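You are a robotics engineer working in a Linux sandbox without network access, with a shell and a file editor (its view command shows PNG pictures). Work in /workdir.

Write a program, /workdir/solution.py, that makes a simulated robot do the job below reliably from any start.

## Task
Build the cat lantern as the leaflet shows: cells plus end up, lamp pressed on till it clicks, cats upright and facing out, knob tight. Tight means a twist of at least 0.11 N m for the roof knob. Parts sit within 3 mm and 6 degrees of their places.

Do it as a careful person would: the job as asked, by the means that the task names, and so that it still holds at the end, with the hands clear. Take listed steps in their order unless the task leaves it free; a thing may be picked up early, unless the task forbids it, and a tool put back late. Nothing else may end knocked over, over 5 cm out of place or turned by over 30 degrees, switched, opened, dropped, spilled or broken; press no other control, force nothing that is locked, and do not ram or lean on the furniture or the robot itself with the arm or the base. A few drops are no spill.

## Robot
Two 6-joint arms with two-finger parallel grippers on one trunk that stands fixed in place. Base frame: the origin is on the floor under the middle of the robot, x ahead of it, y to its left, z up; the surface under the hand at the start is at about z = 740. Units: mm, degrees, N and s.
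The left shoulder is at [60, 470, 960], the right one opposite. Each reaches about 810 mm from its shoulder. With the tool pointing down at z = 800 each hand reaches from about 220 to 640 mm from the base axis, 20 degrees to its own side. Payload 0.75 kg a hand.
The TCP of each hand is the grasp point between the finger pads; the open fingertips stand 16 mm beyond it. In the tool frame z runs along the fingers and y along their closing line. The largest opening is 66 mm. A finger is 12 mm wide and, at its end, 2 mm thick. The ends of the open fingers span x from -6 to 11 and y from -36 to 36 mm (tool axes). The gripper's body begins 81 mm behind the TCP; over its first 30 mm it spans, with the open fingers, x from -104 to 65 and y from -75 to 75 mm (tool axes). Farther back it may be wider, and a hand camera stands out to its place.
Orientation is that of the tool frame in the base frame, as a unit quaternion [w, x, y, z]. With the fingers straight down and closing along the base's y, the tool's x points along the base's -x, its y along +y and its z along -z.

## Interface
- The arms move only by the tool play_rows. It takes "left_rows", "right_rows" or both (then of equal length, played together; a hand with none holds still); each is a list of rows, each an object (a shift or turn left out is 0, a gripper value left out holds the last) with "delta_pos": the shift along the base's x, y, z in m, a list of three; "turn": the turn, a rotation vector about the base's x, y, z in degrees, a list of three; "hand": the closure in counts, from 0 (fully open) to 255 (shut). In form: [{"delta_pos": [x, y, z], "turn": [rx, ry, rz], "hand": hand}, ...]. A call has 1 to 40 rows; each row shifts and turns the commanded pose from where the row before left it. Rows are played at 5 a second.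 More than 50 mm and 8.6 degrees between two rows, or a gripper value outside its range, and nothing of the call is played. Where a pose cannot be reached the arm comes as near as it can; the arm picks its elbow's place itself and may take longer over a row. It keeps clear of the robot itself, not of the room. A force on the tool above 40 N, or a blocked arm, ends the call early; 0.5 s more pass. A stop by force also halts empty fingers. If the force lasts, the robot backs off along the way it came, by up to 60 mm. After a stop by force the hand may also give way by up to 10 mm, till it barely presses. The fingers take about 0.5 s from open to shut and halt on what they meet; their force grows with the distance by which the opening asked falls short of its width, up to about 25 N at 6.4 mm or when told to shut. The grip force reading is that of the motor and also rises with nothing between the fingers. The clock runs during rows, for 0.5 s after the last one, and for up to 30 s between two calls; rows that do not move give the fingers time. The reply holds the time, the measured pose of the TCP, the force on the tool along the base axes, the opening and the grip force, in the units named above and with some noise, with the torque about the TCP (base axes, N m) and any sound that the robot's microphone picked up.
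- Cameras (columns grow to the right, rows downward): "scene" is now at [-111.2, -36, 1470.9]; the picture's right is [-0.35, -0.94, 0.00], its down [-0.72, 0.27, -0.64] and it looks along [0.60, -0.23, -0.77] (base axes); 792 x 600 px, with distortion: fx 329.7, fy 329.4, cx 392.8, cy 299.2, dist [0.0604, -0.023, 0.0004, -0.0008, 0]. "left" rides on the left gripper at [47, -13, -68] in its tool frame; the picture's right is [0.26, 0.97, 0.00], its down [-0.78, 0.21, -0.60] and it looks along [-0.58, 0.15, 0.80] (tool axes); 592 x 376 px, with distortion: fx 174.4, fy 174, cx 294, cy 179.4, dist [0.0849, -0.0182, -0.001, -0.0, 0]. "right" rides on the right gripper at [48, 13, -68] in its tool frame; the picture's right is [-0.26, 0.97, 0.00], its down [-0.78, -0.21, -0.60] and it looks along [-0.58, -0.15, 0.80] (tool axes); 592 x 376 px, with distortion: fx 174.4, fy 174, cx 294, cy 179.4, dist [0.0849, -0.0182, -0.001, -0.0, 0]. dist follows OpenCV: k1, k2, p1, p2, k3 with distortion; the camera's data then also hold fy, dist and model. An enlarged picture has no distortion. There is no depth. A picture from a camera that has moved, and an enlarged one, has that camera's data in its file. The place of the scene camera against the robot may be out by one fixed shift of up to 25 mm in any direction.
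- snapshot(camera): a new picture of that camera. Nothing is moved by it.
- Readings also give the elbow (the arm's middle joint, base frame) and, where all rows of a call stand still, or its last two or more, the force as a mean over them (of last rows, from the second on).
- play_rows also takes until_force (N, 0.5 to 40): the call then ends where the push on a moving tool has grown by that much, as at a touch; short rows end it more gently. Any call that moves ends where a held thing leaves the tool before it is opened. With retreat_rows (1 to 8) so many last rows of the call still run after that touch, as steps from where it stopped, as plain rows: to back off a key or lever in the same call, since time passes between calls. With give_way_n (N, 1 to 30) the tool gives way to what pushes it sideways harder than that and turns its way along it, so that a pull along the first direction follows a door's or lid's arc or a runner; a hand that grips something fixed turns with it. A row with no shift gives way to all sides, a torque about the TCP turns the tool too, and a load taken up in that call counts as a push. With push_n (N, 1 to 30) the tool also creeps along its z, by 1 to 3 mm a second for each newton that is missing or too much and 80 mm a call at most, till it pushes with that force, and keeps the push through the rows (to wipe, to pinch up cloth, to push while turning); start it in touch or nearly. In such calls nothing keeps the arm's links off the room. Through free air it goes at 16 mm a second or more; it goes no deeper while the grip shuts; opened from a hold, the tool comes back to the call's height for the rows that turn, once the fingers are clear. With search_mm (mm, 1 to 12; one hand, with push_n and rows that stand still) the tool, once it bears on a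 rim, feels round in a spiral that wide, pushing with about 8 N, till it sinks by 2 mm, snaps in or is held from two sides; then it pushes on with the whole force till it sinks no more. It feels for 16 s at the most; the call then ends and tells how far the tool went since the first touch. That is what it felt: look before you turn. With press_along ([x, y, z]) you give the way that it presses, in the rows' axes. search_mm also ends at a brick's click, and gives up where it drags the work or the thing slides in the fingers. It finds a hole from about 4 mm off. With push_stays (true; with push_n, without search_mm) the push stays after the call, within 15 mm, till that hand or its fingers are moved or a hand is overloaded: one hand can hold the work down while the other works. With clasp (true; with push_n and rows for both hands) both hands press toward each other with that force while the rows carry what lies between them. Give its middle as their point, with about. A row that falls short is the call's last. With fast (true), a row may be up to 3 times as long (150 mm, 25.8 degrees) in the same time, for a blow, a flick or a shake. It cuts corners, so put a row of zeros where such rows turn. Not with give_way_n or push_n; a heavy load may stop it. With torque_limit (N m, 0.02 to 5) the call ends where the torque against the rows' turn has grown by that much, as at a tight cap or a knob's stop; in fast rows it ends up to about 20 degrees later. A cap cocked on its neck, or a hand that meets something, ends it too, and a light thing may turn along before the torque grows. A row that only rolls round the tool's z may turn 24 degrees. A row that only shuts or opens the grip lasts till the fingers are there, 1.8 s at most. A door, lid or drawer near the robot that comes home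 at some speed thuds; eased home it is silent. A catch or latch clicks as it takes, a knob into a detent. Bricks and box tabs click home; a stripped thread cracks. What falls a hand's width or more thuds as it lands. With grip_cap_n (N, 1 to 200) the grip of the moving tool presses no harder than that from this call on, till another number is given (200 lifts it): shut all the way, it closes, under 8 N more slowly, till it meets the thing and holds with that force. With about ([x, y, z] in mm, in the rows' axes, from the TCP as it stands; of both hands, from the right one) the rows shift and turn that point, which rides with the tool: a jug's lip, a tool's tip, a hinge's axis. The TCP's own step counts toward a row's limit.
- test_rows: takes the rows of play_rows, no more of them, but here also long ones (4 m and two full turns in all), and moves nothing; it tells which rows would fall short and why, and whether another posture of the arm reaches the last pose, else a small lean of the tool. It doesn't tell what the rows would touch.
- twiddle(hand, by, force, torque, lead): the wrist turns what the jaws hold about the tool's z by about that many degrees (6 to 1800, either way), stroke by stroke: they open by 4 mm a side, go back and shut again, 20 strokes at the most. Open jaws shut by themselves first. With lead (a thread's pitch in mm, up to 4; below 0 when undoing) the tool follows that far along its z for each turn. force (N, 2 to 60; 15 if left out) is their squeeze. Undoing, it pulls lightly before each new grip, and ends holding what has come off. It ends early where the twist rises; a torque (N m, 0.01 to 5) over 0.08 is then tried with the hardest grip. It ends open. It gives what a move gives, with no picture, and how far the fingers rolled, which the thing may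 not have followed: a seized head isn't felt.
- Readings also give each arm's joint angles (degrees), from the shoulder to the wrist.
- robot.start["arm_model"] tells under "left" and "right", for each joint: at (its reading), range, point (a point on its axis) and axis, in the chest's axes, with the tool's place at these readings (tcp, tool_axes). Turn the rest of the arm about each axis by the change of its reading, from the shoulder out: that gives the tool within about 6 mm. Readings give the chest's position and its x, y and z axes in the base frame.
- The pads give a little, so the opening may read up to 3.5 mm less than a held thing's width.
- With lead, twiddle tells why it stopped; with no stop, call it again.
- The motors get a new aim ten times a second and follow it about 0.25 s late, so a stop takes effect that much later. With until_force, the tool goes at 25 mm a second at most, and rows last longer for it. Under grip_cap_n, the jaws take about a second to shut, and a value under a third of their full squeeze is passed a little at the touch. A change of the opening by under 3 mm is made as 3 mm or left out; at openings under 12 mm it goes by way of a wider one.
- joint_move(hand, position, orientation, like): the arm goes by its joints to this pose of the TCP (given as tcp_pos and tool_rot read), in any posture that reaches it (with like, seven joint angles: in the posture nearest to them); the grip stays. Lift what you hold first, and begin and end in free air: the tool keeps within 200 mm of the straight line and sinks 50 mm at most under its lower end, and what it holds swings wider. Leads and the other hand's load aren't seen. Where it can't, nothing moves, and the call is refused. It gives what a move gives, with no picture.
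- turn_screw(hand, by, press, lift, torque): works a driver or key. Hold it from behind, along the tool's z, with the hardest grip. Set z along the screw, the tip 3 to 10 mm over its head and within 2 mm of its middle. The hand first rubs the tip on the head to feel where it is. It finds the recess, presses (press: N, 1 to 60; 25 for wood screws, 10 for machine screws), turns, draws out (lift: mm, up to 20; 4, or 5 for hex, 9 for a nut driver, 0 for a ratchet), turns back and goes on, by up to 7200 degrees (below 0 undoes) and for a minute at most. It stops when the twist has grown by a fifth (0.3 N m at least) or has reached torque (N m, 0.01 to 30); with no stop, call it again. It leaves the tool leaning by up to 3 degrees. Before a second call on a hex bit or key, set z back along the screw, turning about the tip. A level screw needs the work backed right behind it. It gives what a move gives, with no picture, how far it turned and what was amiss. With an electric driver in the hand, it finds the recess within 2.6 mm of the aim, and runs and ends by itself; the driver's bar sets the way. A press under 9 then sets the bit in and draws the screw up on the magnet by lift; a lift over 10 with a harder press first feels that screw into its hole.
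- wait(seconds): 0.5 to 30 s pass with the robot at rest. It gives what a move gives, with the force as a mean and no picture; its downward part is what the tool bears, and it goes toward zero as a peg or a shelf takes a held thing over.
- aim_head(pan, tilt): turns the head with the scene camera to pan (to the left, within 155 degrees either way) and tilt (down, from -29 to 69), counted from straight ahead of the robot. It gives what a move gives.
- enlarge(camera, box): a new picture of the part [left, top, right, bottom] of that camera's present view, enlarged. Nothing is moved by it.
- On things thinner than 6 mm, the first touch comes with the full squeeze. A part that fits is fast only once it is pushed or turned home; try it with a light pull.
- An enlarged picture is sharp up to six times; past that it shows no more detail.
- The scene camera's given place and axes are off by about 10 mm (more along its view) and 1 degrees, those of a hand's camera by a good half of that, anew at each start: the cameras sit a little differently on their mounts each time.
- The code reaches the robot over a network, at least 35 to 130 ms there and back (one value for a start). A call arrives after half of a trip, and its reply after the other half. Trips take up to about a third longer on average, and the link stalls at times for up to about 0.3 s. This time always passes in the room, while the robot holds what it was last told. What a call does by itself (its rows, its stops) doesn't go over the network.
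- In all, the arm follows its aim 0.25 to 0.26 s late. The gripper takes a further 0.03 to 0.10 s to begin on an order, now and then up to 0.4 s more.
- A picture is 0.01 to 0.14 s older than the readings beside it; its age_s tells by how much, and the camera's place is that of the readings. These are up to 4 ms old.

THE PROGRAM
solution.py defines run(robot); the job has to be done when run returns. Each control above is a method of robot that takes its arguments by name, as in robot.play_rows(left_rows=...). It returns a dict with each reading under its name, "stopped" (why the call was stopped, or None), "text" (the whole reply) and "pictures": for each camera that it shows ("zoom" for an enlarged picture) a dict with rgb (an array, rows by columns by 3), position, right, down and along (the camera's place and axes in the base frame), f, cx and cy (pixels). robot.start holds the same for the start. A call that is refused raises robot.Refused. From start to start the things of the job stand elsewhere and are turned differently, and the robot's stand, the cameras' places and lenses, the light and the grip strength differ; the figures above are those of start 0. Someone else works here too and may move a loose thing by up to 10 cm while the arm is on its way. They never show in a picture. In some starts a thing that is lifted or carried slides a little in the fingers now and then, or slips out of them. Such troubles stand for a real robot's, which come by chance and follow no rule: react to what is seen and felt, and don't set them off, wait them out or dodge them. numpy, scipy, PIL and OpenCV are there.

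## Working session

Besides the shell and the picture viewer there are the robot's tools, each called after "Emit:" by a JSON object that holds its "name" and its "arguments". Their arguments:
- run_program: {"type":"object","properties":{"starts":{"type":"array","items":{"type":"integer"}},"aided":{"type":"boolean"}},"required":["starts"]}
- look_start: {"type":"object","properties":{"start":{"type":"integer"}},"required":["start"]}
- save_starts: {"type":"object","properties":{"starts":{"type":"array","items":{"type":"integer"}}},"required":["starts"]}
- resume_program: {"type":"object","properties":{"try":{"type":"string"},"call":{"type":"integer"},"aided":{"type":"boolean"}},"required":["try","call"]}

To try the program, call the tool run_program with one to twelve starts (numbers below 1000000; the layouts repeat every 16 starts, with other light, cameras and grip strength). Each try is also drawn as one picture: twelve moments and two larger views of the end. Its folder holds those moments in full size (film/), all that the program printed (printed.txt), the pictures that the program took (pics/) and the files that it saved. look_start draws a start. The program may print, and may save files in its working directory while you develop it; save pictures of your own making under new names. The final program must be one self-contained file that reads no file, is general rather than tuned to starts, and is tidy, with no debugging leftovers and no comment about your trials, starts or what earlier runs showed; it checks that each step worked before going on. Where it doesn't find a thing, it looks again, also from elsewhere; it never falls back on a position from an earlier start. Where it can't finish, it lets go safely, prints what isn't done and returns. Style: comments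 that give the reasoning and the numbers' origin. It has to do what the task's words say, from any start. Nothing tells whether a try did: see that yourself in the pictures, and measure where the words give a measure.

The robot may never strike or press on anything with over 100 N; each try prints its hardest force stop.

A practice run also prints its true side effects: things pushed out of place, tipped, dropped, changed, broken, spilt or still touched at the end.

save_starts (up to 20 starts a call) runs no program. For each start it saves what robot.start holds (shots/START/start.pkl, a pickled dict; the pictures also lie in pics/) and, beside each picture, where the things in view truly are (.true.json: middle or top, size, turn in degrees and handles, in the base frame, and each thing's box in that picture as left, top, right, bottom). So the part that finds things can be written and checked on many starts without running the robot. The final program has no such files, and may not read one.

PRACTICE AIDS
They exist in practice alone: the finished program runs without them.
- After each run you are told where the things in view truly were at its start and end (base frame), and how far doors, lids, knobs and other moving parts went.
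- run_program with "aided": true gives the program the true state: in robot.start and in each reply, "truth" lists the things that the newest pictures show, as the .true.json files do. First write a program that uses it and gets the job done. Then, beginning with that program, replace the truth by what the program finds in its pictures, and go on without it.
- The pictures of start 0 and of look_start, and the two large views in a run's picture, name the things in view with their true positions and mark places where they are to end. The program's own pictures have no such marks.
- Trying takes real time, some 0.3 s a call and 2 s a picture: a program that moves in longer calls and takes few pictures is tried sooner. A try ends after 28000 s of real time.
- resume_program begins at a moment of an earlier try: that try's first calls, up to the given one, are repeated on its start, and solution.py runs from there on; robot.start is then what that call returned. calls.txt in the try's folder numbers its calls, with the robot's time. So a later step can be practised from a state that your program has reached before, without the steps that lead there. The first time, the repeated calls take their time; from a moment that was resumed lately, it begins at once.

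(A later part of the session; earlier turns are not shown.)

```bash
cd /workdir && cat src/60_bench.py
```

```text
# ---------------------------------------------------------------- looking and moving at the bench

class Trouble(Exception):
    """A step did not work."""


UPRIGHT = pose(R=turn(Y * 180))                  # the tool pointing straight down


def pointing(azimuth, tilt, roll=0):
    """The tool's axes when it leans out by tilt toward azimuth, rolled about its own z."""
    return about(2, azimuth) @ about(1, 180 - tilt) @ about(2, roll)


def around(point, size):
    """The corners of a box that reaches so far from a point."""
    return point + (np.indices((2, 2, 2)).reshape(3, -1).T * 2 - 1) * np.array(size)


class Bench:
    """The robot, the board before it and the things that are known to be there."""

    def __init__(self, robot):
        self.robot = robot
        self.arms = [Arm(robot, 'right'), Arm(robot, 'left')]
        self.eye = Frame(np.eye(4))
        self.deck = Frame(np.eye(4), shape=DECK)
        self.board, self.base = Frame(at(), shape=BOARD), Frame(at(), shape=BASE)
        self.leaflet = Frame(at(*LEAFLET_REST), shape=WEDGE)
        self.parts, self.surveyed = kit_in_holders(), False

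    def other(self, arm):
        return self.arms[arm is self.arms[0]]

    def solids(self):
        return [self.board, self.base, self.deck, *self.parts, *self.arms[0].body, *self.arms[1].body]

    def room(self, without=(), besides=()):
        things = [p for p in self.parts if p.parent is None and p not in without]
        return Room([self.board, self.base, self.deck, self.leaflet, *things, *besides])

    def look(self, arm, points=None, most=6):
        """A picture from an arm's camera, or the scene camera, enlarged on these points."""
        name, camera = (arm.side, arm.camera) if arm else ('scene', self.eye)
        lens = self.robot.start['pictures'][name]
        size = np.array(lens['rgb'].shape[1::-1])
        middle, half = size / 2, size / 2
        if points is not None:
            seen = carry(inv(camera.place()), points)
            flat = np.clip(seen[:, :2] / np.maximum(seen[:, 2:], 1), -2, 2)
            pixels = flat * (1 + lens['dist'][0] * (flat ** 2).sum(1, keepdims=True)) * lens['f']
            pixels = np.clip(pixels + [lens['cx'], lens['cy']], 0, size)
            half = half * np.clip(((np.ptp(pixels, axis=0) + 12) / size).max(), 1 / most, 1)
            middle = np.clip((pixels.min(0) + pixels.max(0)) / 2, half, size - half)
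        reply = self.robot.enlarge(camera=name, box=np.round(np.r_[middle - half, middle + half]).astype(int).tolist())
        return View(reply['pictures']['zoom'], camera)

    def rest_joints(self, arm):
        """Beside the board's end and high over it, where the arm hides nothing from the scene camera."""
        return joints_for(pose((235, 20 * arm.sign, 110), pointing(0, 10)))

    def rest(self, arm):
        if np.abs(arm.q - self.rest_joints(arm)).max() > 3:
            self.travel(arm, self.rest_joints(arm))

    def passable(self, arm, path, room, crowd, berth):
        """Whether the arm and what it holds keep clear along these joint readings, by this share of the margins."""
        poses = np.array([arm.tool_at(q) for q in path])
        tips, roots, palm = hand_points(arm.side, arm.width)
        load = [carry(p.T, p.points) for p in self.parts if p.parent is arm.tool]
        forearms = np.array([T @ arm.wrist(q) for T, q in zip(poses, path)])
        bodies = [(poses, np.concatenate([tips[::3], roots, *load]), 4), (poses, palm, 6), (forearms, FOREARM_POINTS, 10)]
        # Fast rows cut corners, so the farther from its ends, the wider a berth the path needs.
        gone = norm(poses[:, None, :3, 3] - poses[[0, -1], :3, 3], axis=2).min(1)
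        for frames, points, least in bodies:
            for far, margin in ((-1, least), (15, 8), (30, 12), (45, 18)):
                if not room.clear(frames[1:][gone[1:] > far], points, int(margin * berth)).all():
                    return False
            placed = points[::3] @ frames[:, :3, :3].transpose(0, 2, 1) + frames[:, None, :3, 3]
            gaps = crowd.query(placed, distance_upper_bound=41)[0].min(1)
            if (gaps < np.clip(gone * 0.6, 10, 40) * berth)[1:].any():
                return False
        return True

    def travel(self, arm, goal):
        """Takes an arm to these joint readings: straight if it can, else over the things or round them."""
        room, other = self.room(), self.other(arm)
        crowd = cKDTree(np.concatenate(
            [carry(other.tool.T, np.concatenate(hand_points(other.side, other.width))),
             carry(other.forearm.T, FOREARM_POINTS),
             *(carry(p.place(), p.points) for p in self.parts if p.parent is other.tool)]))

        def moved(q, rise, back):
            T = arm.tool_at(q)
            for inward in range(0, 200, 15):
                near = arm.joints(shifted(T, Z * rise - T[:3, 2] * back - inward * heading(q[0])))
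                if near[2] > LOWEST[2]:
                    break
            return np.clip(near, LOWEST, HIGHEST)

        detours = [[]]
        for rise, back in ((50, 0), (0, 70), (100, 0), (50, 120), (160, 0)):
            first, last = moved(arm.q, rise, back), moved(goal, rise, back)
            detours += [[first], [last], [first, last]]
        detours += [[first, self.rest_joints(arm), last] for first, last in detours[3::3]]
        # Among tall things the hand may have to go and come along its fingers.
        outs, ins = ([], [moved(arm.q, 0, 35)]), ([goal], [moved(goal, 0, 35), goal])
        routes = [out + detour + last for detour in detours for out in outs for last in ins]
        arm.goal = goal
        # Where there is no wide way, a narrow one is taken slowly.
        for berth, stops in ((berth, stops) for berth in (1, 0.5) for stops in routes):
            # About 10 mm lie between the checked poses, by how far a degree of each joint takes the hand.
            path = np.concatenate([np.linspace(a, b, int(np.abs((b - a) * [9, 9, 7, 4, 4, 2]).max() / 10) + 2)[1:]
                                   for a, b in zip([arm.q] + stops, stops)])
            if self.passable(arm, np.r_[[arm.q], path], room, crowd, berth):
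                #dbg dbg('travel',arm.side,len(stops),goal,'NARROW'*(berth<1))
                if arm.swing(stops, berth ** 1.5)['stopped']:
                    raise Trouble(f'the {arm.side} arm met something on its way')
                return
        raise Trouble(f'no clear way for the {arm.side} arm')

    def find_board(self):
        """Clears the view, and finds the board with the scene camera."""
        for arm in self.arms:
            arm.swing([self.rest_joints(arm)])
        self.robot.aim_head(pan=0, tilt=50)
        for _ in range(3):
            picture = self.robot.enlarge(camera='scene', box=[132, 90, 660, 490])['pictures']['zoom']
            # The search spans 220 mm round the middle of both arms' reach, over a table 740 mm high.
            self.eye.T = at(-430, 60, TABLE_Z - 740) @ camera_pose(picture)
            things = [self.board, self.base, *self.parts]
            if register(View(picture, self.eye), self.eye, things, [], 220) > 0.45:
                break
        else:
            raise Trouble('the board with the kit is not in view')
        self.find_leaflet(View(picture, self.eye))
        self.deck.T = self.eye.T @ inv(camera_pose(picture))
        self.deck.T = at(*self.deck.T[:2, 3], TABLE_Z - 740, bearing(self.deck.T[:, 0]))
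        for arm in self.arms:
            arm.stand = self.deck.T @ arm.shoulder
            arm.update()

    def find_leaflet(self, view):
        """Puts the leaflet in place of the wedge that has stood for it."""
        tries = [Frame(at(*LEAFLET_REST) @ at(y=y), spread((20, 25, 0.3), (0.1, 0.5, 6)), shape=LEAFLET) for y in (-60, 0, 60)]
        fits = [fit([view], [leaflet], [leaflet], self.parts)[0] for leaflet in tries]
        #dbg dbg('leaflet',fits,tries[np.argmax(fits)].T[:3,3])
        if max(fits) > 0.75:
            self.leaflet = tries[np.argmax(fits)]

    def calibrate(self, arm):
        """Looks at the board with the wrist in several postures."""
        things = [self.board, self.base, *self.parts]
        aim = np.array([10, 190, 20] if arm.sign > 0 else [0, -40, 10])
        outward = bearing(aim - arm.stand[:3, 3])
        for aside, tilt, roll in ((0, 25, 0), (0, 45, 75), (50, 40, -20), (-45, 35, 10), (0, 15, -80), (0, 55, -10)):
            R = pointing(outward + aside * arm.sign, tilt, roll)
            poses = np.array([pose(aim - R[:, 2] * far, R) for far in range(150, 330, 15)])
            good = (room_in_joints(arm.joints(poses)) > 0) & self.room().takes_hand(poses, arm.side, WIDEST, (60, 60, 60))
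            if not good.any():
                continue
            self.travel(arm, arm.joints(poses[good][0]))
            view = self.look(arm, around(aim, (110, 110, 20)), most=1.6)
            if arm.sightings:
                arm.tool.cov = arm.tool_doubt()
                agree, _, (arm.tool.cov,) = fit([view], things, [arm.tool], self.solids())
            else:
                agree = register(view, arm.tool, things, arm.body, 100)
            #dbg dbg('cal',arm.side,agree,change_of(arm.tool_at(arm.q),arm.tool.T)); keep(view,things,self.solids(),'cal')
            if agree > 0.45:
                arm.calibrate()
            arm.update()
        if len(arm.sightings) < 4:
            raise Trouble(f'the {arm.side} camera does not make out the board')
        self.deck.T = arm.base() @ inv(arm.shoulder)

    def vantage(self, arm, point, eyes):
        """Joint readings that put an arm's camera at one of these places, with the point in plain view."""
        outward = bearing(point - arm.stand[:3, 3])
        turns = np.array([pointing(outward + aside, tilt, roll) for aside in (0, -40, 40, -90, 90)
                          for tilt in range(0, 80, 15) for roll in range(-150, 151, 30)])
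        poses = np.tile(np.eye(4), (len(eyes), len(turns), 1, 1))
        poses[..., :3, :3] = turns
        poses[..., :3, 3] = np.array(eyes)[:, None] - turns @ arm.camera.T[:3, 3]
        poses = poses.reshape(-1, 4, 4)
        # The fingers fill the picture's lower part, so the point should show well above its middle.
        lenses = poses @ arm.camera.T
        seen = unit(((point - lenses[:, :3, 3])[:, None] @ lenses[:, :3, :3])[:, 0])
        aslant = np.arccos(seen @ unit(np.array([0, -0.42, 1]))) / RAD
        q = arm.joints(poses)
        cost = aslant + 0.1 * np.abs(q - arm.q).max(1) + 10 * (np.arange(len(poses)) // len(turns))
        good = np.flatnonzero((aslant < 20) & (room_in_joints(q) > 0))
        good = good[self.room().takes_hand(poses[good], arm.side, arm.width, (25, 25, 25))]
        return q[good[np.argmin(cost[good])]] if len(good) else None

    def covers(self):
        return [self.deck, *self.arms[0].body, *self.arms[1].body]

    def known(self):
        return [self.board, self.base, *self.parts] + [self.leaflet] * (self.leaflet.shape is LEAFLET)

    def locate_tool(self, arm, view):
        """Finds an arm's pose from the known things in a view of its camera, and learns from it.

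        Returns False if the things should show in the view, but do not.
        """
        arm.tool.cov = arm.tool_doubt() + SCATTER
        things = [self.board, self.base, *(p for p in self.parts if p.parent is None)]
        agree, count, (cov,) = fit([view], things, [arm.tool], self.solids())
        #dbg dbg('  tool',arm.side,agree,count,change_of(arm.tool_at(arm.q),arm.tool.T))
        if agree < 0.45 or count < 150:
            arm.update()
            return count < 150
        seen, arm.tool.cov = arm.camera.place(), cov
        arm.calibrate()
        arm.anchor(seen)
        return True

    def follow_board(self):
        """The board slides under a sideways push of some newtons; then all else moves against it."""
        view = self.look(None, around(0 * Z, (BOARD_X, BOARD_Y, 0)))
        room = Frame(np.eye(4))
        view.camera = Frame(self.eye.T, parent=room)
        for shift, far in ((1.5, False), (12, False), (5, True)):
            room.T, room.cov = np.eye(4), spread((shift, shift, 0.02), (0.002, 0.002, shift / 6))
            if far:
                room.T = board_offset(view, [self.board, self.base], self.covers(), 120, range(-30, 31, 3))[0]
            agree = fit([view], [self.board, self.base], [room], self.solids())[0]
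            if agree > 0.5:
                break
        moved = norm(change_of(np.eye(4), room.T) * [1, 1, 0, 0, 0, BOARD_Y * RAD])
        #dbg if moved>.3 or agree<.6: dbg('  board',agree,change_of(np.eye(4), room.T))
        if agree > 0.5 and moved > 0.7:
            for arm in self.arms:
                arm.shift(room.T)
            beside = [p for p in self.parts if p.parent is None and (np.abs(p.middle()[:2]) > [BOARD_X, BOARD_Y]).any()]
            for thing in [self.eye, self.deck, self.leaflet, *beside]:
                thing.T = room.T @ thing.T

    def overview(self):
        """Enlarged pictures of the whole table from the scene camera, whose pose they refine."""
        for arm in self.arms:
            self.rest(arm)
        if self.surveyed:
            self.follow_board()
        self.surveyed = True
        views = [self.look(None, around((x, y, 0), (120, 165, 0))).freeze(self.covers())
                 for x in (-125, 85) for y in (-330, 0, 330)]
        for _ in range(2):
            self.eye.cov = transfer(self.eye.T) @ spread(1.5, 0.5) @ transfer(self.eye.T).T
            fit(views, [self.board, self.base, *self.parts], [self.eye], [], wide=False)
        return views

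    def near_view(self, arm, point, eyes, size):
        """A view round a point from the first of these places that an arm's camera reaches, in a list; else none."""
        q = self.vantage(arm, point, eyes)
        if q is None:
            return []
        self.rest(self.other(arm))
        self.travel(arm, q)
        view = self.look(arm, around(point, size), most=3)
        self.locate_tool(arm, view)
        return [note_light(view.freeze(self.covers()), self.board, self.known())]

    def views_from_above(self, points):
        """Views of these points of the table, each taken by the nearer arm."""
        views = []
        for arm in self.arms:
            for point in (np.array([x, y, 10]) for x, y in points if (y > 50) == (arm.sign > 0)):
                home = unit((arm.stand[:3, 3] - point) * [1, 1, 0])
                views += self.near_view(arm, point, [point + Z * 220 + home * k for k in (0, 50, 100, 160)], (125, 125, 20))
        return views

    def second_look(self, part):
        """A slanting view of a part from near by, from a side where little hides it."""
        room, points, middle = Room(self.known()), carry(part.T, part.points[::7]), part.middle()

        def hidden(eye):
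            lines = points + np.linspace(0.02, 1, 60)[:, None, None] * (eye - points)
            return round((room.height(lines) > lines[..., 2]).any(0).mean(), 1)

        eyes = sorted((middle + (110 + part.shape.radius) * unit(heading(azimuth) + Z * slope)
                       for slope in (1, 2) for azimuth in range(0, 360, 30)), key=hidden)
        arms = sorted(self.arms, key=lambda arm: norm(arm.stand[:3, 3] - middle))
        size = 30 + part.shape.radius
        return self.near_view(arms[0], middle, eyes, size) or self.near_view(arms[1], middle, eyes, size)

    def search(self, wanted, hints=()):
        """Finds parts of the wanted kinds.  hints are parts in poses where one may well be; it looks there first."""
        wanted, found, doubtful, checked = list(wanted), [], [], []
        points = [(x, y) for x, ys in ((-150, (-300, -70, 140, 350)), (90, (-300, -70, 140, 300, 420))) for y in ys]
        for hint in hints:
            hint.cov = doubt_at(hint, 1.5, (2, 2, 6))
        if hints:
            points.sort(key=lambda point: norm(point - hints[0].middle()[:2]))
        elsewhere = [(x, y) for x in (-190, -30, 140) for y in (-400, -185, 35, 245, 450)]
        tiles = [note_light(view, self.board, self.known()) for view in self.overview()]
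        views = list(tiles)

        def is_new(part, others):
            return part.kind in wanted and not any(overlap(part, other) for other in others)

        def take(searched, least, hints):
            """Accepts the guesses that rate over least, and keeps weaker ones for a second look."""
            room = Room([thing for thing in self.known() if thing not in found])
            for seen, part in identify(wanted, searched, views, self.known(), room, hints) if wanted else []:
                if seen > least and is_new(part, self.parts):
                    #dbg dbg('found',part.kind.name,seen,part.middle(),angle_between(part.T[:3,2],Z))
                    wanted.remove(part.kind)
                    self.parts.append(part)
                    found.append(part)
                elif seen > 0.25:
                    doubtful.append((seen, part))

        # Stray edges of like colour can bear out nearly half of an outline, so a sure find needs more than that.
        for batch in (points[:2], points[2:], elsewhere) if hints else (points, elsewhere):
            above = self.views_from_above(batch) if wanted else []
            views += above
            for k, searched in enumerate([tiles] + [[view] for view in above]):
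                take(searched, 0.56, () if k else hints)
            most = len(checked) + 2 + 2 * len(wanted)
            for seen, part in sorted(doubtful, key=lambda guess: -guess[0]):
                if len(checked) < most and is_new(part, self.parts + [c for c in checked if c.kind is part.kind]):
                    #dbg dbg('doubtful',part.kind.name,seen,part.middle(),angle_between(part.T[:3,2],Z))
                    checked.append(part)
                    near = self.second_look(part)
                    #dbg for v in near: keep(v,[part],self.known(),'second')
                    views += near
                    take(near, 0.5, [part])
        take(views, 0.42, hints)
        if wanted:
            raise Trouble(f'a {wanted[0].name} is nowhere to be seen')
        return found

    def measure(self, arm, part, guesses, bearers=(), focus=None):
        """Measures a part against an arm's tool; returns whether it is made out.

        guesses are poses with their covariances, the likeliest first; a later one has to fit clearly
        better.  The hand's camera gives the finest measure across its view, and the scene camera the depth.
        """
        part.T = guesses[0][0]
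        wide = self.look(arm, around(part.middle(), 110), most=1.6)
        if not self.locate_tool(arm, wide):
            self.follow_board()
            self.locate_tool(arm, wide)
        points = np.concatenate([carry(part.place() @ inv(part.T) @ T, part.points[::5]) for T, _ in guesses])
        views = [self.look(None, points), self.look(arm, np.r_[points, around(part.middle(), 20)], most=5)]
        if focus is not None:
            views.append(self.look(arm, focus, most=5))
        # The scene camera's pose was found on the board, and holds less well high over it.
        eye = views[0].camera = Frame(self.eye.T, spread(0.3 + max(part.middle()[2], 0) / 300, 0.001))
        solids, weights = self.solids(), [0.5, 1, 1][:len(views)]

        def agreement():
            agree = [Outline(view, [part], solids).agreement() for view in views]
            #dbg part.note=[(round(float(a.mean()),2),len(a)) for a in agree if len(a)]
            return np.dot(weights, [a.sum() for a in agree]) / (np.dot(weights, [len(a) for a in agree]) + 15)

        tried = []
        for part.T, part.cov in guesses:
            fit(views, [part], [part], solids)
            tried.append((agreement() - 0.05 * bool(tried), part.T, part.cov))
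            if max(t[0] for t in tried) > (0.6 if tried[1:] else 0.82):
                break
        _, part.T, part.cov = max(tried, key=lambda t: t[0])
        if part.kind is POSTS and focus is None:
            find_spin(part, views, solids)
        for bearer in bearers:
            fit(views, [bearer], [bearer], solids)
        arm.tool.cov = SCATTER
        things = [self.board, self.base, part, *bearers]
        fit(views + [wide], things, [arm.tool, eye, part, *bearers], solids, wide=False)
        arm.anchor(arm.camera.place())
        seen = agreement() > 0.42
        #dbg dbg('  measure',part.kind.name,part.note,np.array([t[0] for t in tried]),change_of(guesses[0][0],part.T))
        #dbg for v in views: keep(v,things,solids,part.kind.name)
        if not seen:
            part.T = guesses[0][0]
        return seen
```

```bash
cd /workdir && cat src/70_building.py
```

```text
# ---------------------------------------------------------------- building

class Lost(Trouble):
    """A part is not where it was thought to be."""

    def __init__(self, part):
        super().__init__(f'the {part.kind.name} is not where it was')
        self.part = part


def doubt_in_hand(part, shift, angle):
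    """A held part's covariance.  Between the pads it can slide, and swing about their closing line."""
    J = transfer(pose(-PINCH) @ part.T)
    return J @ spread((shift, 0.6, shift), (0.8, angle, 2)) @ J.T


def guided(seat, bearers, height):
    """A seat, shifted and turned as far as its guides stand off their own seats at a height over it."""
    if not bearers:
        return seat
    meant = np.concatenate([around([*b.seat[:2, 3], seat[2, 3] + height], (3, 3, 0)) for b in bearers])
    found = np.concatenate([carry(b.T @ inv(b.seat), points) for b, points in zip(bearers, meant.reshape(-1, 8, 3))])
    a, b = ((points - points.mean(0)) @ [1, 1j, 0] for points in (meant, found))
    yaw = np.angle((b * a.conj()).sum()) / RAD
    return pose(found.mean(0) * [1, 1, 0]) @ at(yaw=yaw) @ pose(-meant.mean(0) * [1, 1, 0]) @ seat


def nearest_turn(part, seat):
    """The seat, turned as the part's shape allows to where the part is."""
    return min(seat @ part.kind.turns, key=lambda T: norm(T[:3, 0] - part.T[:3, 0]))


def sits(part, seat):
    """Whether a part is at its seat, within the task's 3 mm and 6 degrees."""
    kind, seat = part.kind, nearest_turn(part, seat)
    miss = change_of(seat, part.T)
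    heights = (carry(part.T, part.points) - carry(seat, part.points))[:, 2] - kind.proud / 2
    # A cell shows little of its ends, so its height is measured less well.
    return (norm(miss[:2]) < 2.5 and norm(miss[3:5]) < 5 and (abs(miss[5]) < 6 or kind.folds == 24)
            and np.abs(heights).max() < 3 + kind.proud / 2 + (kind is CELLS))


class Builder:
    """Takes the parts one by one to their seats, and checks each move by sight and touch."""

    def __init__(self, robot):
        self.bench = Bench(robot)
        self.undone = [kind.name for kind, seats in STEPS for _ in seats] + ['tightening the knob']

    def holder(self, part):
        """The arm whose fingers still hold a part.  The pads give by up to 3.5 mm, on the thin panels by 1.2."""
        return next((arm for arm in self.bench.arms
                     if part.parent is arm.tool and arm.width > max(part.width - 5, 0.8)), None)

    def check_held(self, part):
        if self.holder(part) is None:
            raise Lost(part)

    def measure_held(self, arm, part, bearers=(), focus=None):
        self.check_held(part)
        guesses = [(part.T, doubt_in_hand(part, *doubt)) for doubt in ((0.7, 0.8), (2, 4), (5, 14))]
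        if not self.bench.measure(arm, part, guesses, bearers, focus):
            raise Trouble(f'the {part.kind.name} cannot be made out in the hand')
        if norm(change_of(guesses[0][0], part.T)[3:]) > 15:
            raise Trouble(f'the {part.kind.name} has turned in the fingers')

    def take(self, arm, part, grip, width, most=200):
        """With the open hand BACK mm from a part: measures it, reaches for it and shuts the fingers.

        Returns the part's pose in the tool's frame.
        """
        cov = part.cov
        for last in (False, False, True):
            if not self.bench.measure(arm, part, [(part.T, cov), (part.T, 9 * cov)]):
                raise Lost(part)
            miss = change_of(arm.tool.T, part.place() @ grip @ at(z=-BACK))
            if norm(miss[:3]) > 20 or norm(miss[3:]) > 15:
                raise Trouble(f'the {part.kind.name} has moved')
            if last or norm(miss[:2]) < 2.5 and norm(miss[3:]) < 4:
                break
            arm.slide(part.place() @ grip @ at(z=-BACK))
        goal = part.place() @ grip
        arm.slide(goal @ at(z=-14), 8)
        ahead = np.zeros(3)
        for slack in (1.4, 1.4, 1.7, 2, 2.5, 3):
            stopped = arm.slide(goal @ pose(ahead), 8, free=False)['stopped']
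            miss = change_of(goal, arm.tool.T)
            #dbg dbg('  reached',ahead,miss,arm.force)
            if stopped or norm(miss[:3]) < slack:
                break
            # About half of a miss is chance.  The rest is made up for, but by too little to press hard.
            ahead = np.clip(ahead - miss[:3] / 2, -4, 4)
        if norm(miss[:3]) < 3:
            arm.grip(0, most)
            #dbg dbg('gripped',part.kind.name,arm.width,change_of(goal,arm.tool.T),arm.force)
            if max(width - 4, 0.8) < arm.width < width + 1.5:
                # The pads centre the part and square it to themselves.
                return inv(nudged(grip, miss * [1, 0, 1, 0, 1, 0]))
            arm.grip(opened(width))
        arm.slide(goal @ at(z=-BACK), free=False)
        raise Trouble(f'the fingers did not get hold of the {part.kind.name}')

    def come_near(self, arm, T, width):
        """Brings an arm's open hand BACK mm from a tool pose, with the other arm out of the way."""
        self.bench.rest(self.bench.other(arm))
        arm.grip(opened(width))
        self.bench.travel(arm, arm.joints(T @ at(z=-BACK)))

    def pick(self, part, arm, grip, width):
        self.come_near(arm, part.T @ grip, width)
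        part.cov = doubt_at(part, (2, 2, 0.7), (1.5, 1.5, 3))
        held = self.take(arm, part, grip, width)
        rise = headroom(part.kind, part.T, self.bench.room([part]))
        part.parent, part.T, part.width, part.astray = arm.tool, held, width, True
        arm.slide(shifted(arm.tool.T, Z * rise), 7)
        self.check_held(part)

    def let_go(self, arm, part):
        arm.grip(opened(part.width))
        part.attach(None)
        arm.slide(arm.tool.T @ at(z=-BACK), 8, free=False)

    def hand_over(self, giver, part, meeting, grip, width):
        bench, taker = self.bench, self.bench.other(giver)
        bench.travel(giver, giver.joints(meeting))
        self.measure_held(giver, part)
        taker.grip(opened(width))
        bench.travel(taker, taker.joints(part.place() @ grip @ at(z=-BACK)))
        part.cov = doubt_at(part, 1.5, 0.7)
        held = self.take(taker, part, grip, width)
        giver.grip(opened(part.width))
        part.parent, part.T, part.width = taker.tool, held, width
        giver.slide(giver.tool.T @ at(z=-BACK - 20), 10)
        self.measure_held(taker, part)

    def set_down(self, arm, part, spot):
        """Stands a held part on the board, pressing lightly so that it surely bears there."""
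        self.bench.travel(arm, arm.joints(shifted(spot, Z * 25) @ inv(part.T)))
        self.measure_held(arm, part)
        arm.slide(shifted(spot, Z * 5) @ inv(part.T), 6)
        arm.slide(shifted(spot, -Z) @ inv(part.T), 2, free=False, push=1)
        #dbg dbg('SET DOWN',part.kind.name,change_of(spot,part.place()),arm.force)
        self.let_go(arm, part)
        part.T = at(*part.T[:2, 3], 0, bearing(part.T[:3, 0]))

    def guides(self, kind, seat):
        """The seated parts that guide a part to this seat."""
        found = [p for p in self.bench.parts if p.kind is kind.bearer and norm((p.seat - seat)[:2, 3]) < kind.shape.radius]
        for part in found:
            part.cov = spread(0.3, (0.8, 0.8, 1)) if part.kind is POSTS else spread((1, 1, 0.5), (0.5, 0.5, 1))
        return found

    def lower(self, arm, part, seat, drop):
        """Brings a held part over its seat and lets it down, feeling and looking whether it goes in."""
        bench, kind, ahead, touches = self.bench, part.kind, np.zeros(3), 0

        def aim(height):
            """The pictures may be off by a millimetre; so after two vain touches the aim goes round at that distance."""
            aside = heading(137 * touches) * (touches > 1 and kind is not KNOBS)
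            return shifted(guided(seat, self.guides(kind, seat), height), Z * height + aside)

        def reached():
            return (part.place() - seat)[2, 3]

        def sink(height, pace, push=0):
            """Goes toward a height over the seat; returns the height that the part has reached."""
            free = min(height, reached()) > kind.entry + 2
            arm.slide(shifted(aim(height), ahead * (height < kind.entry + 2)) @ inv(part.T), pace, free, push)
            self.check_held(part)
            #dbg dbg('  down',height,push,(part.place()-aim(height))[:3,3],arm.force)
            return reached()

        def in_line(slack):
            """Looks at the part's lower end, and tells whether it is within slack mm of its way down."""
            lowest = carry(part.place(), part.points[part.points[:, 2] < 8])
            self.measure_held(arm, part, self.guides(kind, seat), np.r_[lowest, around(carry(seat, Z * kind.entry), 16)])
            miss = change_of(aim(reached()), part.place())
            #dbg dbg('  line',miss,reached())
            return norm(miss[:2]) < slack and norm(miss[3:]) < 4

        def goes_in():
            """Each move strays by half a millimetre, so a few light pushes also feel round for the way in."""
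            if sink(kind.caught + 0.5, 2) < kind.caught:
                return True
            ahead[:2] = np.clip(ahead[:2] + (aim(kind.caught) - part.place())[:2, 3] / 2, -2, 2)
            return any(sink(kind.caught + 1.5 - push, 2, push) < kind.caught for push in (2, 3, 4))

        rise = max(headroom(kind, seat, bench.room()), kind.entry + 8) + 6
        bench.travel(arm, arm.joints(aim(rise) @ inv(part.T)))
        self.measure_held(arm, part, self.guides(kind, seat))
        for _ in range(7):
            # The thread takes the knob at a touch, and it would then lift the roof; so it is only shifted.
            hooked = touches * (kind is KNOBS)
            sink(kind.caught if hooked else kind.entry + 5, 6)
            if hooked or in_line(2.5):
                if goes_in() and in_line(1.8 + hooked / 3 if kind is KNOBS else 3) and reached() < kind.caught + 1.5:
                    break
                #dbg dbg('BLOCKED',kind.name)
                touches += 1
                bench.follow_board()
        else:
            sink(rise, 6)
            raise Trouble(f'the {kind.name} does not go into its seat')
        bottom = kind.proud + drop
        for height in np.linspace(kind.caught, bottom, int((kind.caught - bottom) / 18) + 2)[1:]:
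            if sink(height, 4) > height + 6:
                return
        for push in () if drop else (2, 5):
            if sink(bottom - 1, 2, push) < bottom + 1:
                return

    def check_seated(self, arm, part, seat, height):
        """Measures a part that was let go: first as if it sat right, this high over its seat, then as if it did not."""
        self.bench.follow_board()
        guide = guided(seat, self.guides(part.kind, seat), 0)
        guesses = [(shifted(guide, Z * (height + rise - 1)), spread((shift, shift, rise), angle))
                   for shift, rise, angle in ((0.6, 1, 1), (2, 8, 5))]
        if not self.bench.measure(arm, part, guesses):
            raise Lost(part)
        #dbg dbg('SEATED',part.kind.name,change_of(seat,part.T))
        if not sits(part, seat):
            raise Trouble(f'the {part.kind.name} does not sit right')

    def bring(self, part, ways):
        """Takes a held part to its seat, or to a spot on the way; by the other hand where that is better."""
        bench, kind = self.bench, part.kind
        for more in (1, 0, 0, 0):
            self.check_held(part)
            arm, grip = self.holder(part), inv(part.T)
            bench.rest(bench.other(arm))
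            direct, (_, k, d) = best_of(place_efforts(arm, bench.room(), kind, ways.seat, grip[None], part.width))
            relayed, stop = best_of(ways.relay(arm, grip[None], part.width))
            passing = ways.meeting(arm, grip, part.width, more) if min(direct, relayed) > PASSING else (np.inf,)
            #dbg dbg('bring',arm.side,direct,kind.drops[d],relayed,passing[0])
            if passing[0] < min(direct, relayed):
                self.hand_over(arm, part, *passing[1:])
            elif relayed < direct:
                return self.set_down(arm, part, ways.spots[stop[0]] @ kind.turns[stop[2]])
            elif np.isfinite(direct):
                seat = ways.seat @ kind.turns[k]
                self.lower(arm, part, seat, kind.drops[d])
                if kind is KNOBS:
                    # It hangs loosely on the stud's end till the thread has taken it.
                    self.turn_knob(arm, part.place()[:3, 3], -1)
                self.let_go(arm, part)
                return self.check_seated(arm, part, seat, kind.proud)
            else:
                break
        raise Trouble(f'no hand can bring the {kind.name} to its place')

    def clicked(self):
        return any(word in sound for arm in self.bench.arms for sound in arm.sounds for word in ('snap', 'click'))

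    def snap_lamp(self, lamp, seat):
        """Presses ever harder on the lamp's disc, with a fingertip on each side of its boss, till it clicks."""
        bench = self.bench
        # The disc is 8 mm thick, and the tips stand 16 mm beyond the TCP.
        turns = np.array([pointing(azimuth, tilt, roll - azimuth) for tilt in (0, 2, 4, 7, 11)
                          for azimuth in range(0, 360, 30 if tilt else 360) for roll in range(0, 360, 15)])
        poses = pose(carry(lamp.T, Z * 8) - turns @ [PINCH[0], 0, 16], turns)
        costs = np.array([effort(arm, bench.room([lamp]), poses, 16, [(0, 0, True), (0, BACK, True)]) for arm in bench.arms])
        cost, (a, k) = best_of(costs + angle_between(turns[..., 2], -Z) / 2)
        if np.isinf(cost):
            raise Trouble('no hand reaches the lamp from above')
        arm, before = bench.arms[a], lamp.T
        #dbg dbg('UPON',arm.side,cost,angle_between(poses[k,:3,2],-Z))
        self.come_near(arm, poses[k], 16)
        if not bench.measure(arm, lamp, [(lamp.T, spread((0.7, 0.7, 1.5), 1))]):
            raise Lost(lamp)
        touch = shifted(poses[k], (lamp.T - before)[:3, 3])
        arm.slide(touch @ at(z=-14), 8)
        arm.slide(touch, 4, free=False)
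        # Push fits take up to 45 N.
        for force in range(16, 49, 4):
            stopped = arm.follow([arm.joints(touch @ at(z=1))] * 4, False, force)['stopped']
            #dbg dbg('  press',force,change_of(touch,arm.tool.T)[:3],arm.force,arm.sounds)
            if stopped or self.clicked():
                break
        arm.slide(touch @ at(z=-BACK), 8, free=False)
        self.check_seated(arm, lamp, seat, 0)
        if not self.clicked() and (force < 36 or (lamp.T - seat)[2, 3] > LAMPS.proud / 2):
            raise Trouble('the lamp does not click home')

    def turn_knob(self, arm, axis, way):
        """Turns the held knob by one stroke, pushing lightly; returns whether it has met the roof."""
        path = stroke(arm, axis, arm.tool.T, way)
        stopped = len(path) and arm.follow(path, False, 3, torque_limit=0.1 if way < 0 else 0.5)['stopped']
        #dbg dbg('STROKE',arm.side,len(path)*8,axis,arm.q,arm.twist,arm.force,stopped and stopped[:20])
        return bool(stopped) or arm.twist > 0.1

    def wring_knob(self, arm, axis):
        """Turns the held knob on by single degrees, pressing the roof into the frame; returns whether it is tight."""
        twists = []
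        for q in arm.joints(screwed(arm.tool.T, axis, -np.arange(25))):
            arm.send([arm.command_for(q, push=5)])
            twists.append(arm.twist)
            #dbg dbg('  twist',arm.twist,arm.tool.T[:3,3],arm.force)
            # The wrist's friction adds about 0.06 N m to a reading and its noise 0.03, so a mean of
            # 0.22 over three readings is safely over the 0.11 that is asked.
            if sum(twists[-3:]) > 3 * 0.22:
                # The twist has taken the roof to the end of its play.  Unpressed, it follows back to the middle.
                arm.follow(arm.joints(screwed(arm.tool.T, axis, np.arange(1, 4))), False)
                return True
        return False

    def tighten_knob(self, knob):
        """Screws the knob down, stroke by stroke: some six turns.  The last degrees get a grip of their own."""
        bench, way, down, knob.width = self.bench, -1, False, KNOBS.widths[0]
        for _ in range(45):
            knob.T, knob.cov = at(*knob.T[:3, 3]), spread((0.7, 0.7, 1), 1)
            try:
                arm, grip = best_stroke(bench, knob, way, down)
                self.come_near(arm, knob.T @ grip, knob.width)
                # At 12 N the pads slip on the knob at under 0.2 N m, which spares the thread.
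                held = self.take(arm, knob, grip, knob.width, 200 if down or way > 0 else 12)
                axis, height = (arm.tool.T @ held)[:3, 3], (knob.T - knob.seat)[2, 3]
                #dbg dbg('KNOB',height,angle_between(knob.T[:3,2],Z),'lean',angle_between(arm.tool.T[:3,2],-Z),down)
                tight = down and self.wring_knob(arm, axis)
                down = not down and (self.turn_knob(arm, axis, way) or height < 0.7) and way < 0
                self.let_go(arm, knob)
                # If it is tight but high, it or the roof is askew, and it is backed off by a stroke.
                way = 1 if tight else -1
                if tight:
                    self.check_seated(arm, knob, knob.seat, 0)
                    if (knob.T - knob.seat)[2, 3] < 2:
                        return
            except Trouble:
                #dbg dbg('TROUBLE knob',traceback.format_exc()[-120:])
                self.shun()
        raise Trouble('the knob does not get tight')

    def shun(self):
        """Has the arms keep away from the postures in which they last worked."""
        for arm in self.bench.arms:
            if arm.goal is not None and norm(arm.goal - self.bench.rest_joints(arm)) > 0:
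                arm.shunned.append(arm.goal)

    def recover(self, trouble):
        """Readies another try, in other postures.  Returns a part that has slipped or been moved, if any."""
        #dbg dbg('TROUBLE',trouble)
        bench = self.bench
        self.shun()
        for part in bench.parts:
            if not self.holder(part) and (part.parent or isinstance(trouble, Lost) and part is trouble.part):
                part.attach(None)
                bench.parts.remove(part)
                return part
        return None

    def advance(self, ordered):
        """Takes a part a stage nearer to the first of these seats; returns whether it is there and fast."""
        bench, kind, seat = self.bench, ordered[0].kind, ordered[0].seat
        astray = [p for p in bench.parts if p.kind is kind and p.astray]
        for part in astray:
            if part.parent is None and sits(part, seat):
                if kind is LAMPS and not self.clicked():
                    self.snap_lamp(part, seat)
                part.seat, part.astray = nearest_turn(part, seat), False
                return True
        ways = Ways(bench, kind, seat, bench.room(astray), parking(bench, kind) if kind.stands else [])
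        part = next((p for p in astray if p.parent), None)
        if part is None:
            part, *how = choose(bench, [ways] + ordered[1:])
            #dbg dbg('CHOSE',kind.name,part.middle(),how[0].side,'tilt',angle_between(how[1][:3,2],-Z),carry(how[1],PINCH))
            self.pick(part, *how)
        self.bring(part, ways)
        return False

    def fill(self, ordered):
        """Puts a part in the first of these seats.  What has slipped or been moved is sought anew."""
        kind, lost, reason = ordered[0].kind, None, None
        #dbg mark(self.bench)
        for _ in range(16):
            try:
                if lost:
                    fallen_in = Part(kind, shifted(ordered[0].seat, Z * kind.proud))
                    self.bench.search([kind], [lost, fallen_in])[0].astray, lost = True, None
                if self.advance(ordered):
                    return
            except Trouble as trouble:
                lost, reason = self.recover(trouble) or lost, trouble
        raise reason or Trouble(f'a {kind.name} does not get to its seat')

    def survey(self):
        bench = self.bench
        bench.find_board()
        for arm in bench.arms:
            bench.calibrate(arm)
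            bench.rest(arm)
        bench.search([CELLS, CELLS, CELLS, LAMPS, DIFFUSERS, ROOFS, KNOBS])

    def build(self):
        bench = self.bench
        self.survey()
        for kind, seats in STEPS:
            #dbg seats=[s for s in seats if kind not in SKIP and not any(p.seat is not None and p.kind is kind and norm((p.seat-s)[:3,3])<1 for p in bench.parts)]
            #dbg if not seats: continue
            ordered = in_order(bench, kind, seats)
            while ordered:
                self.fill(ordered)
                ordered.pop(0)
                self.undone.remove(kind.name)
                for arm in bench.arms:
                    arm.shunned.clear()
        self.tighten_knob(next(part for part in bench.parts if part.kind is KNOBS))

    def withdraw(self):
        """Sets down what is still held, on a free spot if that can be reached, and clears the hands."""
        bench = self.bench
        for arm in bench.arms:
            for part in [p for p in bench.parts if self.holder(p) is arm]:
                spots = np.array([spot @ at(yaw=yaw) for spot in parking(bench, part.kind) for yaw in range(0, 360, 15)]).reshape(-1, 4, 4)
                cost, k = best_of(effort(arm, bench.room(), spots @ inv(part.T), part.width, letting_down(25, 0)))
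                with suppress(Trouble):
                    if np.isfinite(cost):
                        self.set_down(arm, part, spots[k])
                if part.parent:
                    self.let_go(arm, part)
        for arm in bench.arms:
            with suppress(Trouble):
                bench.rest(arm)


def run(robot):
    builder = Builder(robot)
    try:
        builder.build()
        print('The lantern is built.')
    except (Trouble, robot.Refused) as trouble:
        #dbg dbg('GAVE UP',trouble)
        print(f'Stopped: {trouble}.  Not done:', ', '.join(builder.undone))
    builder.withdraw()
```

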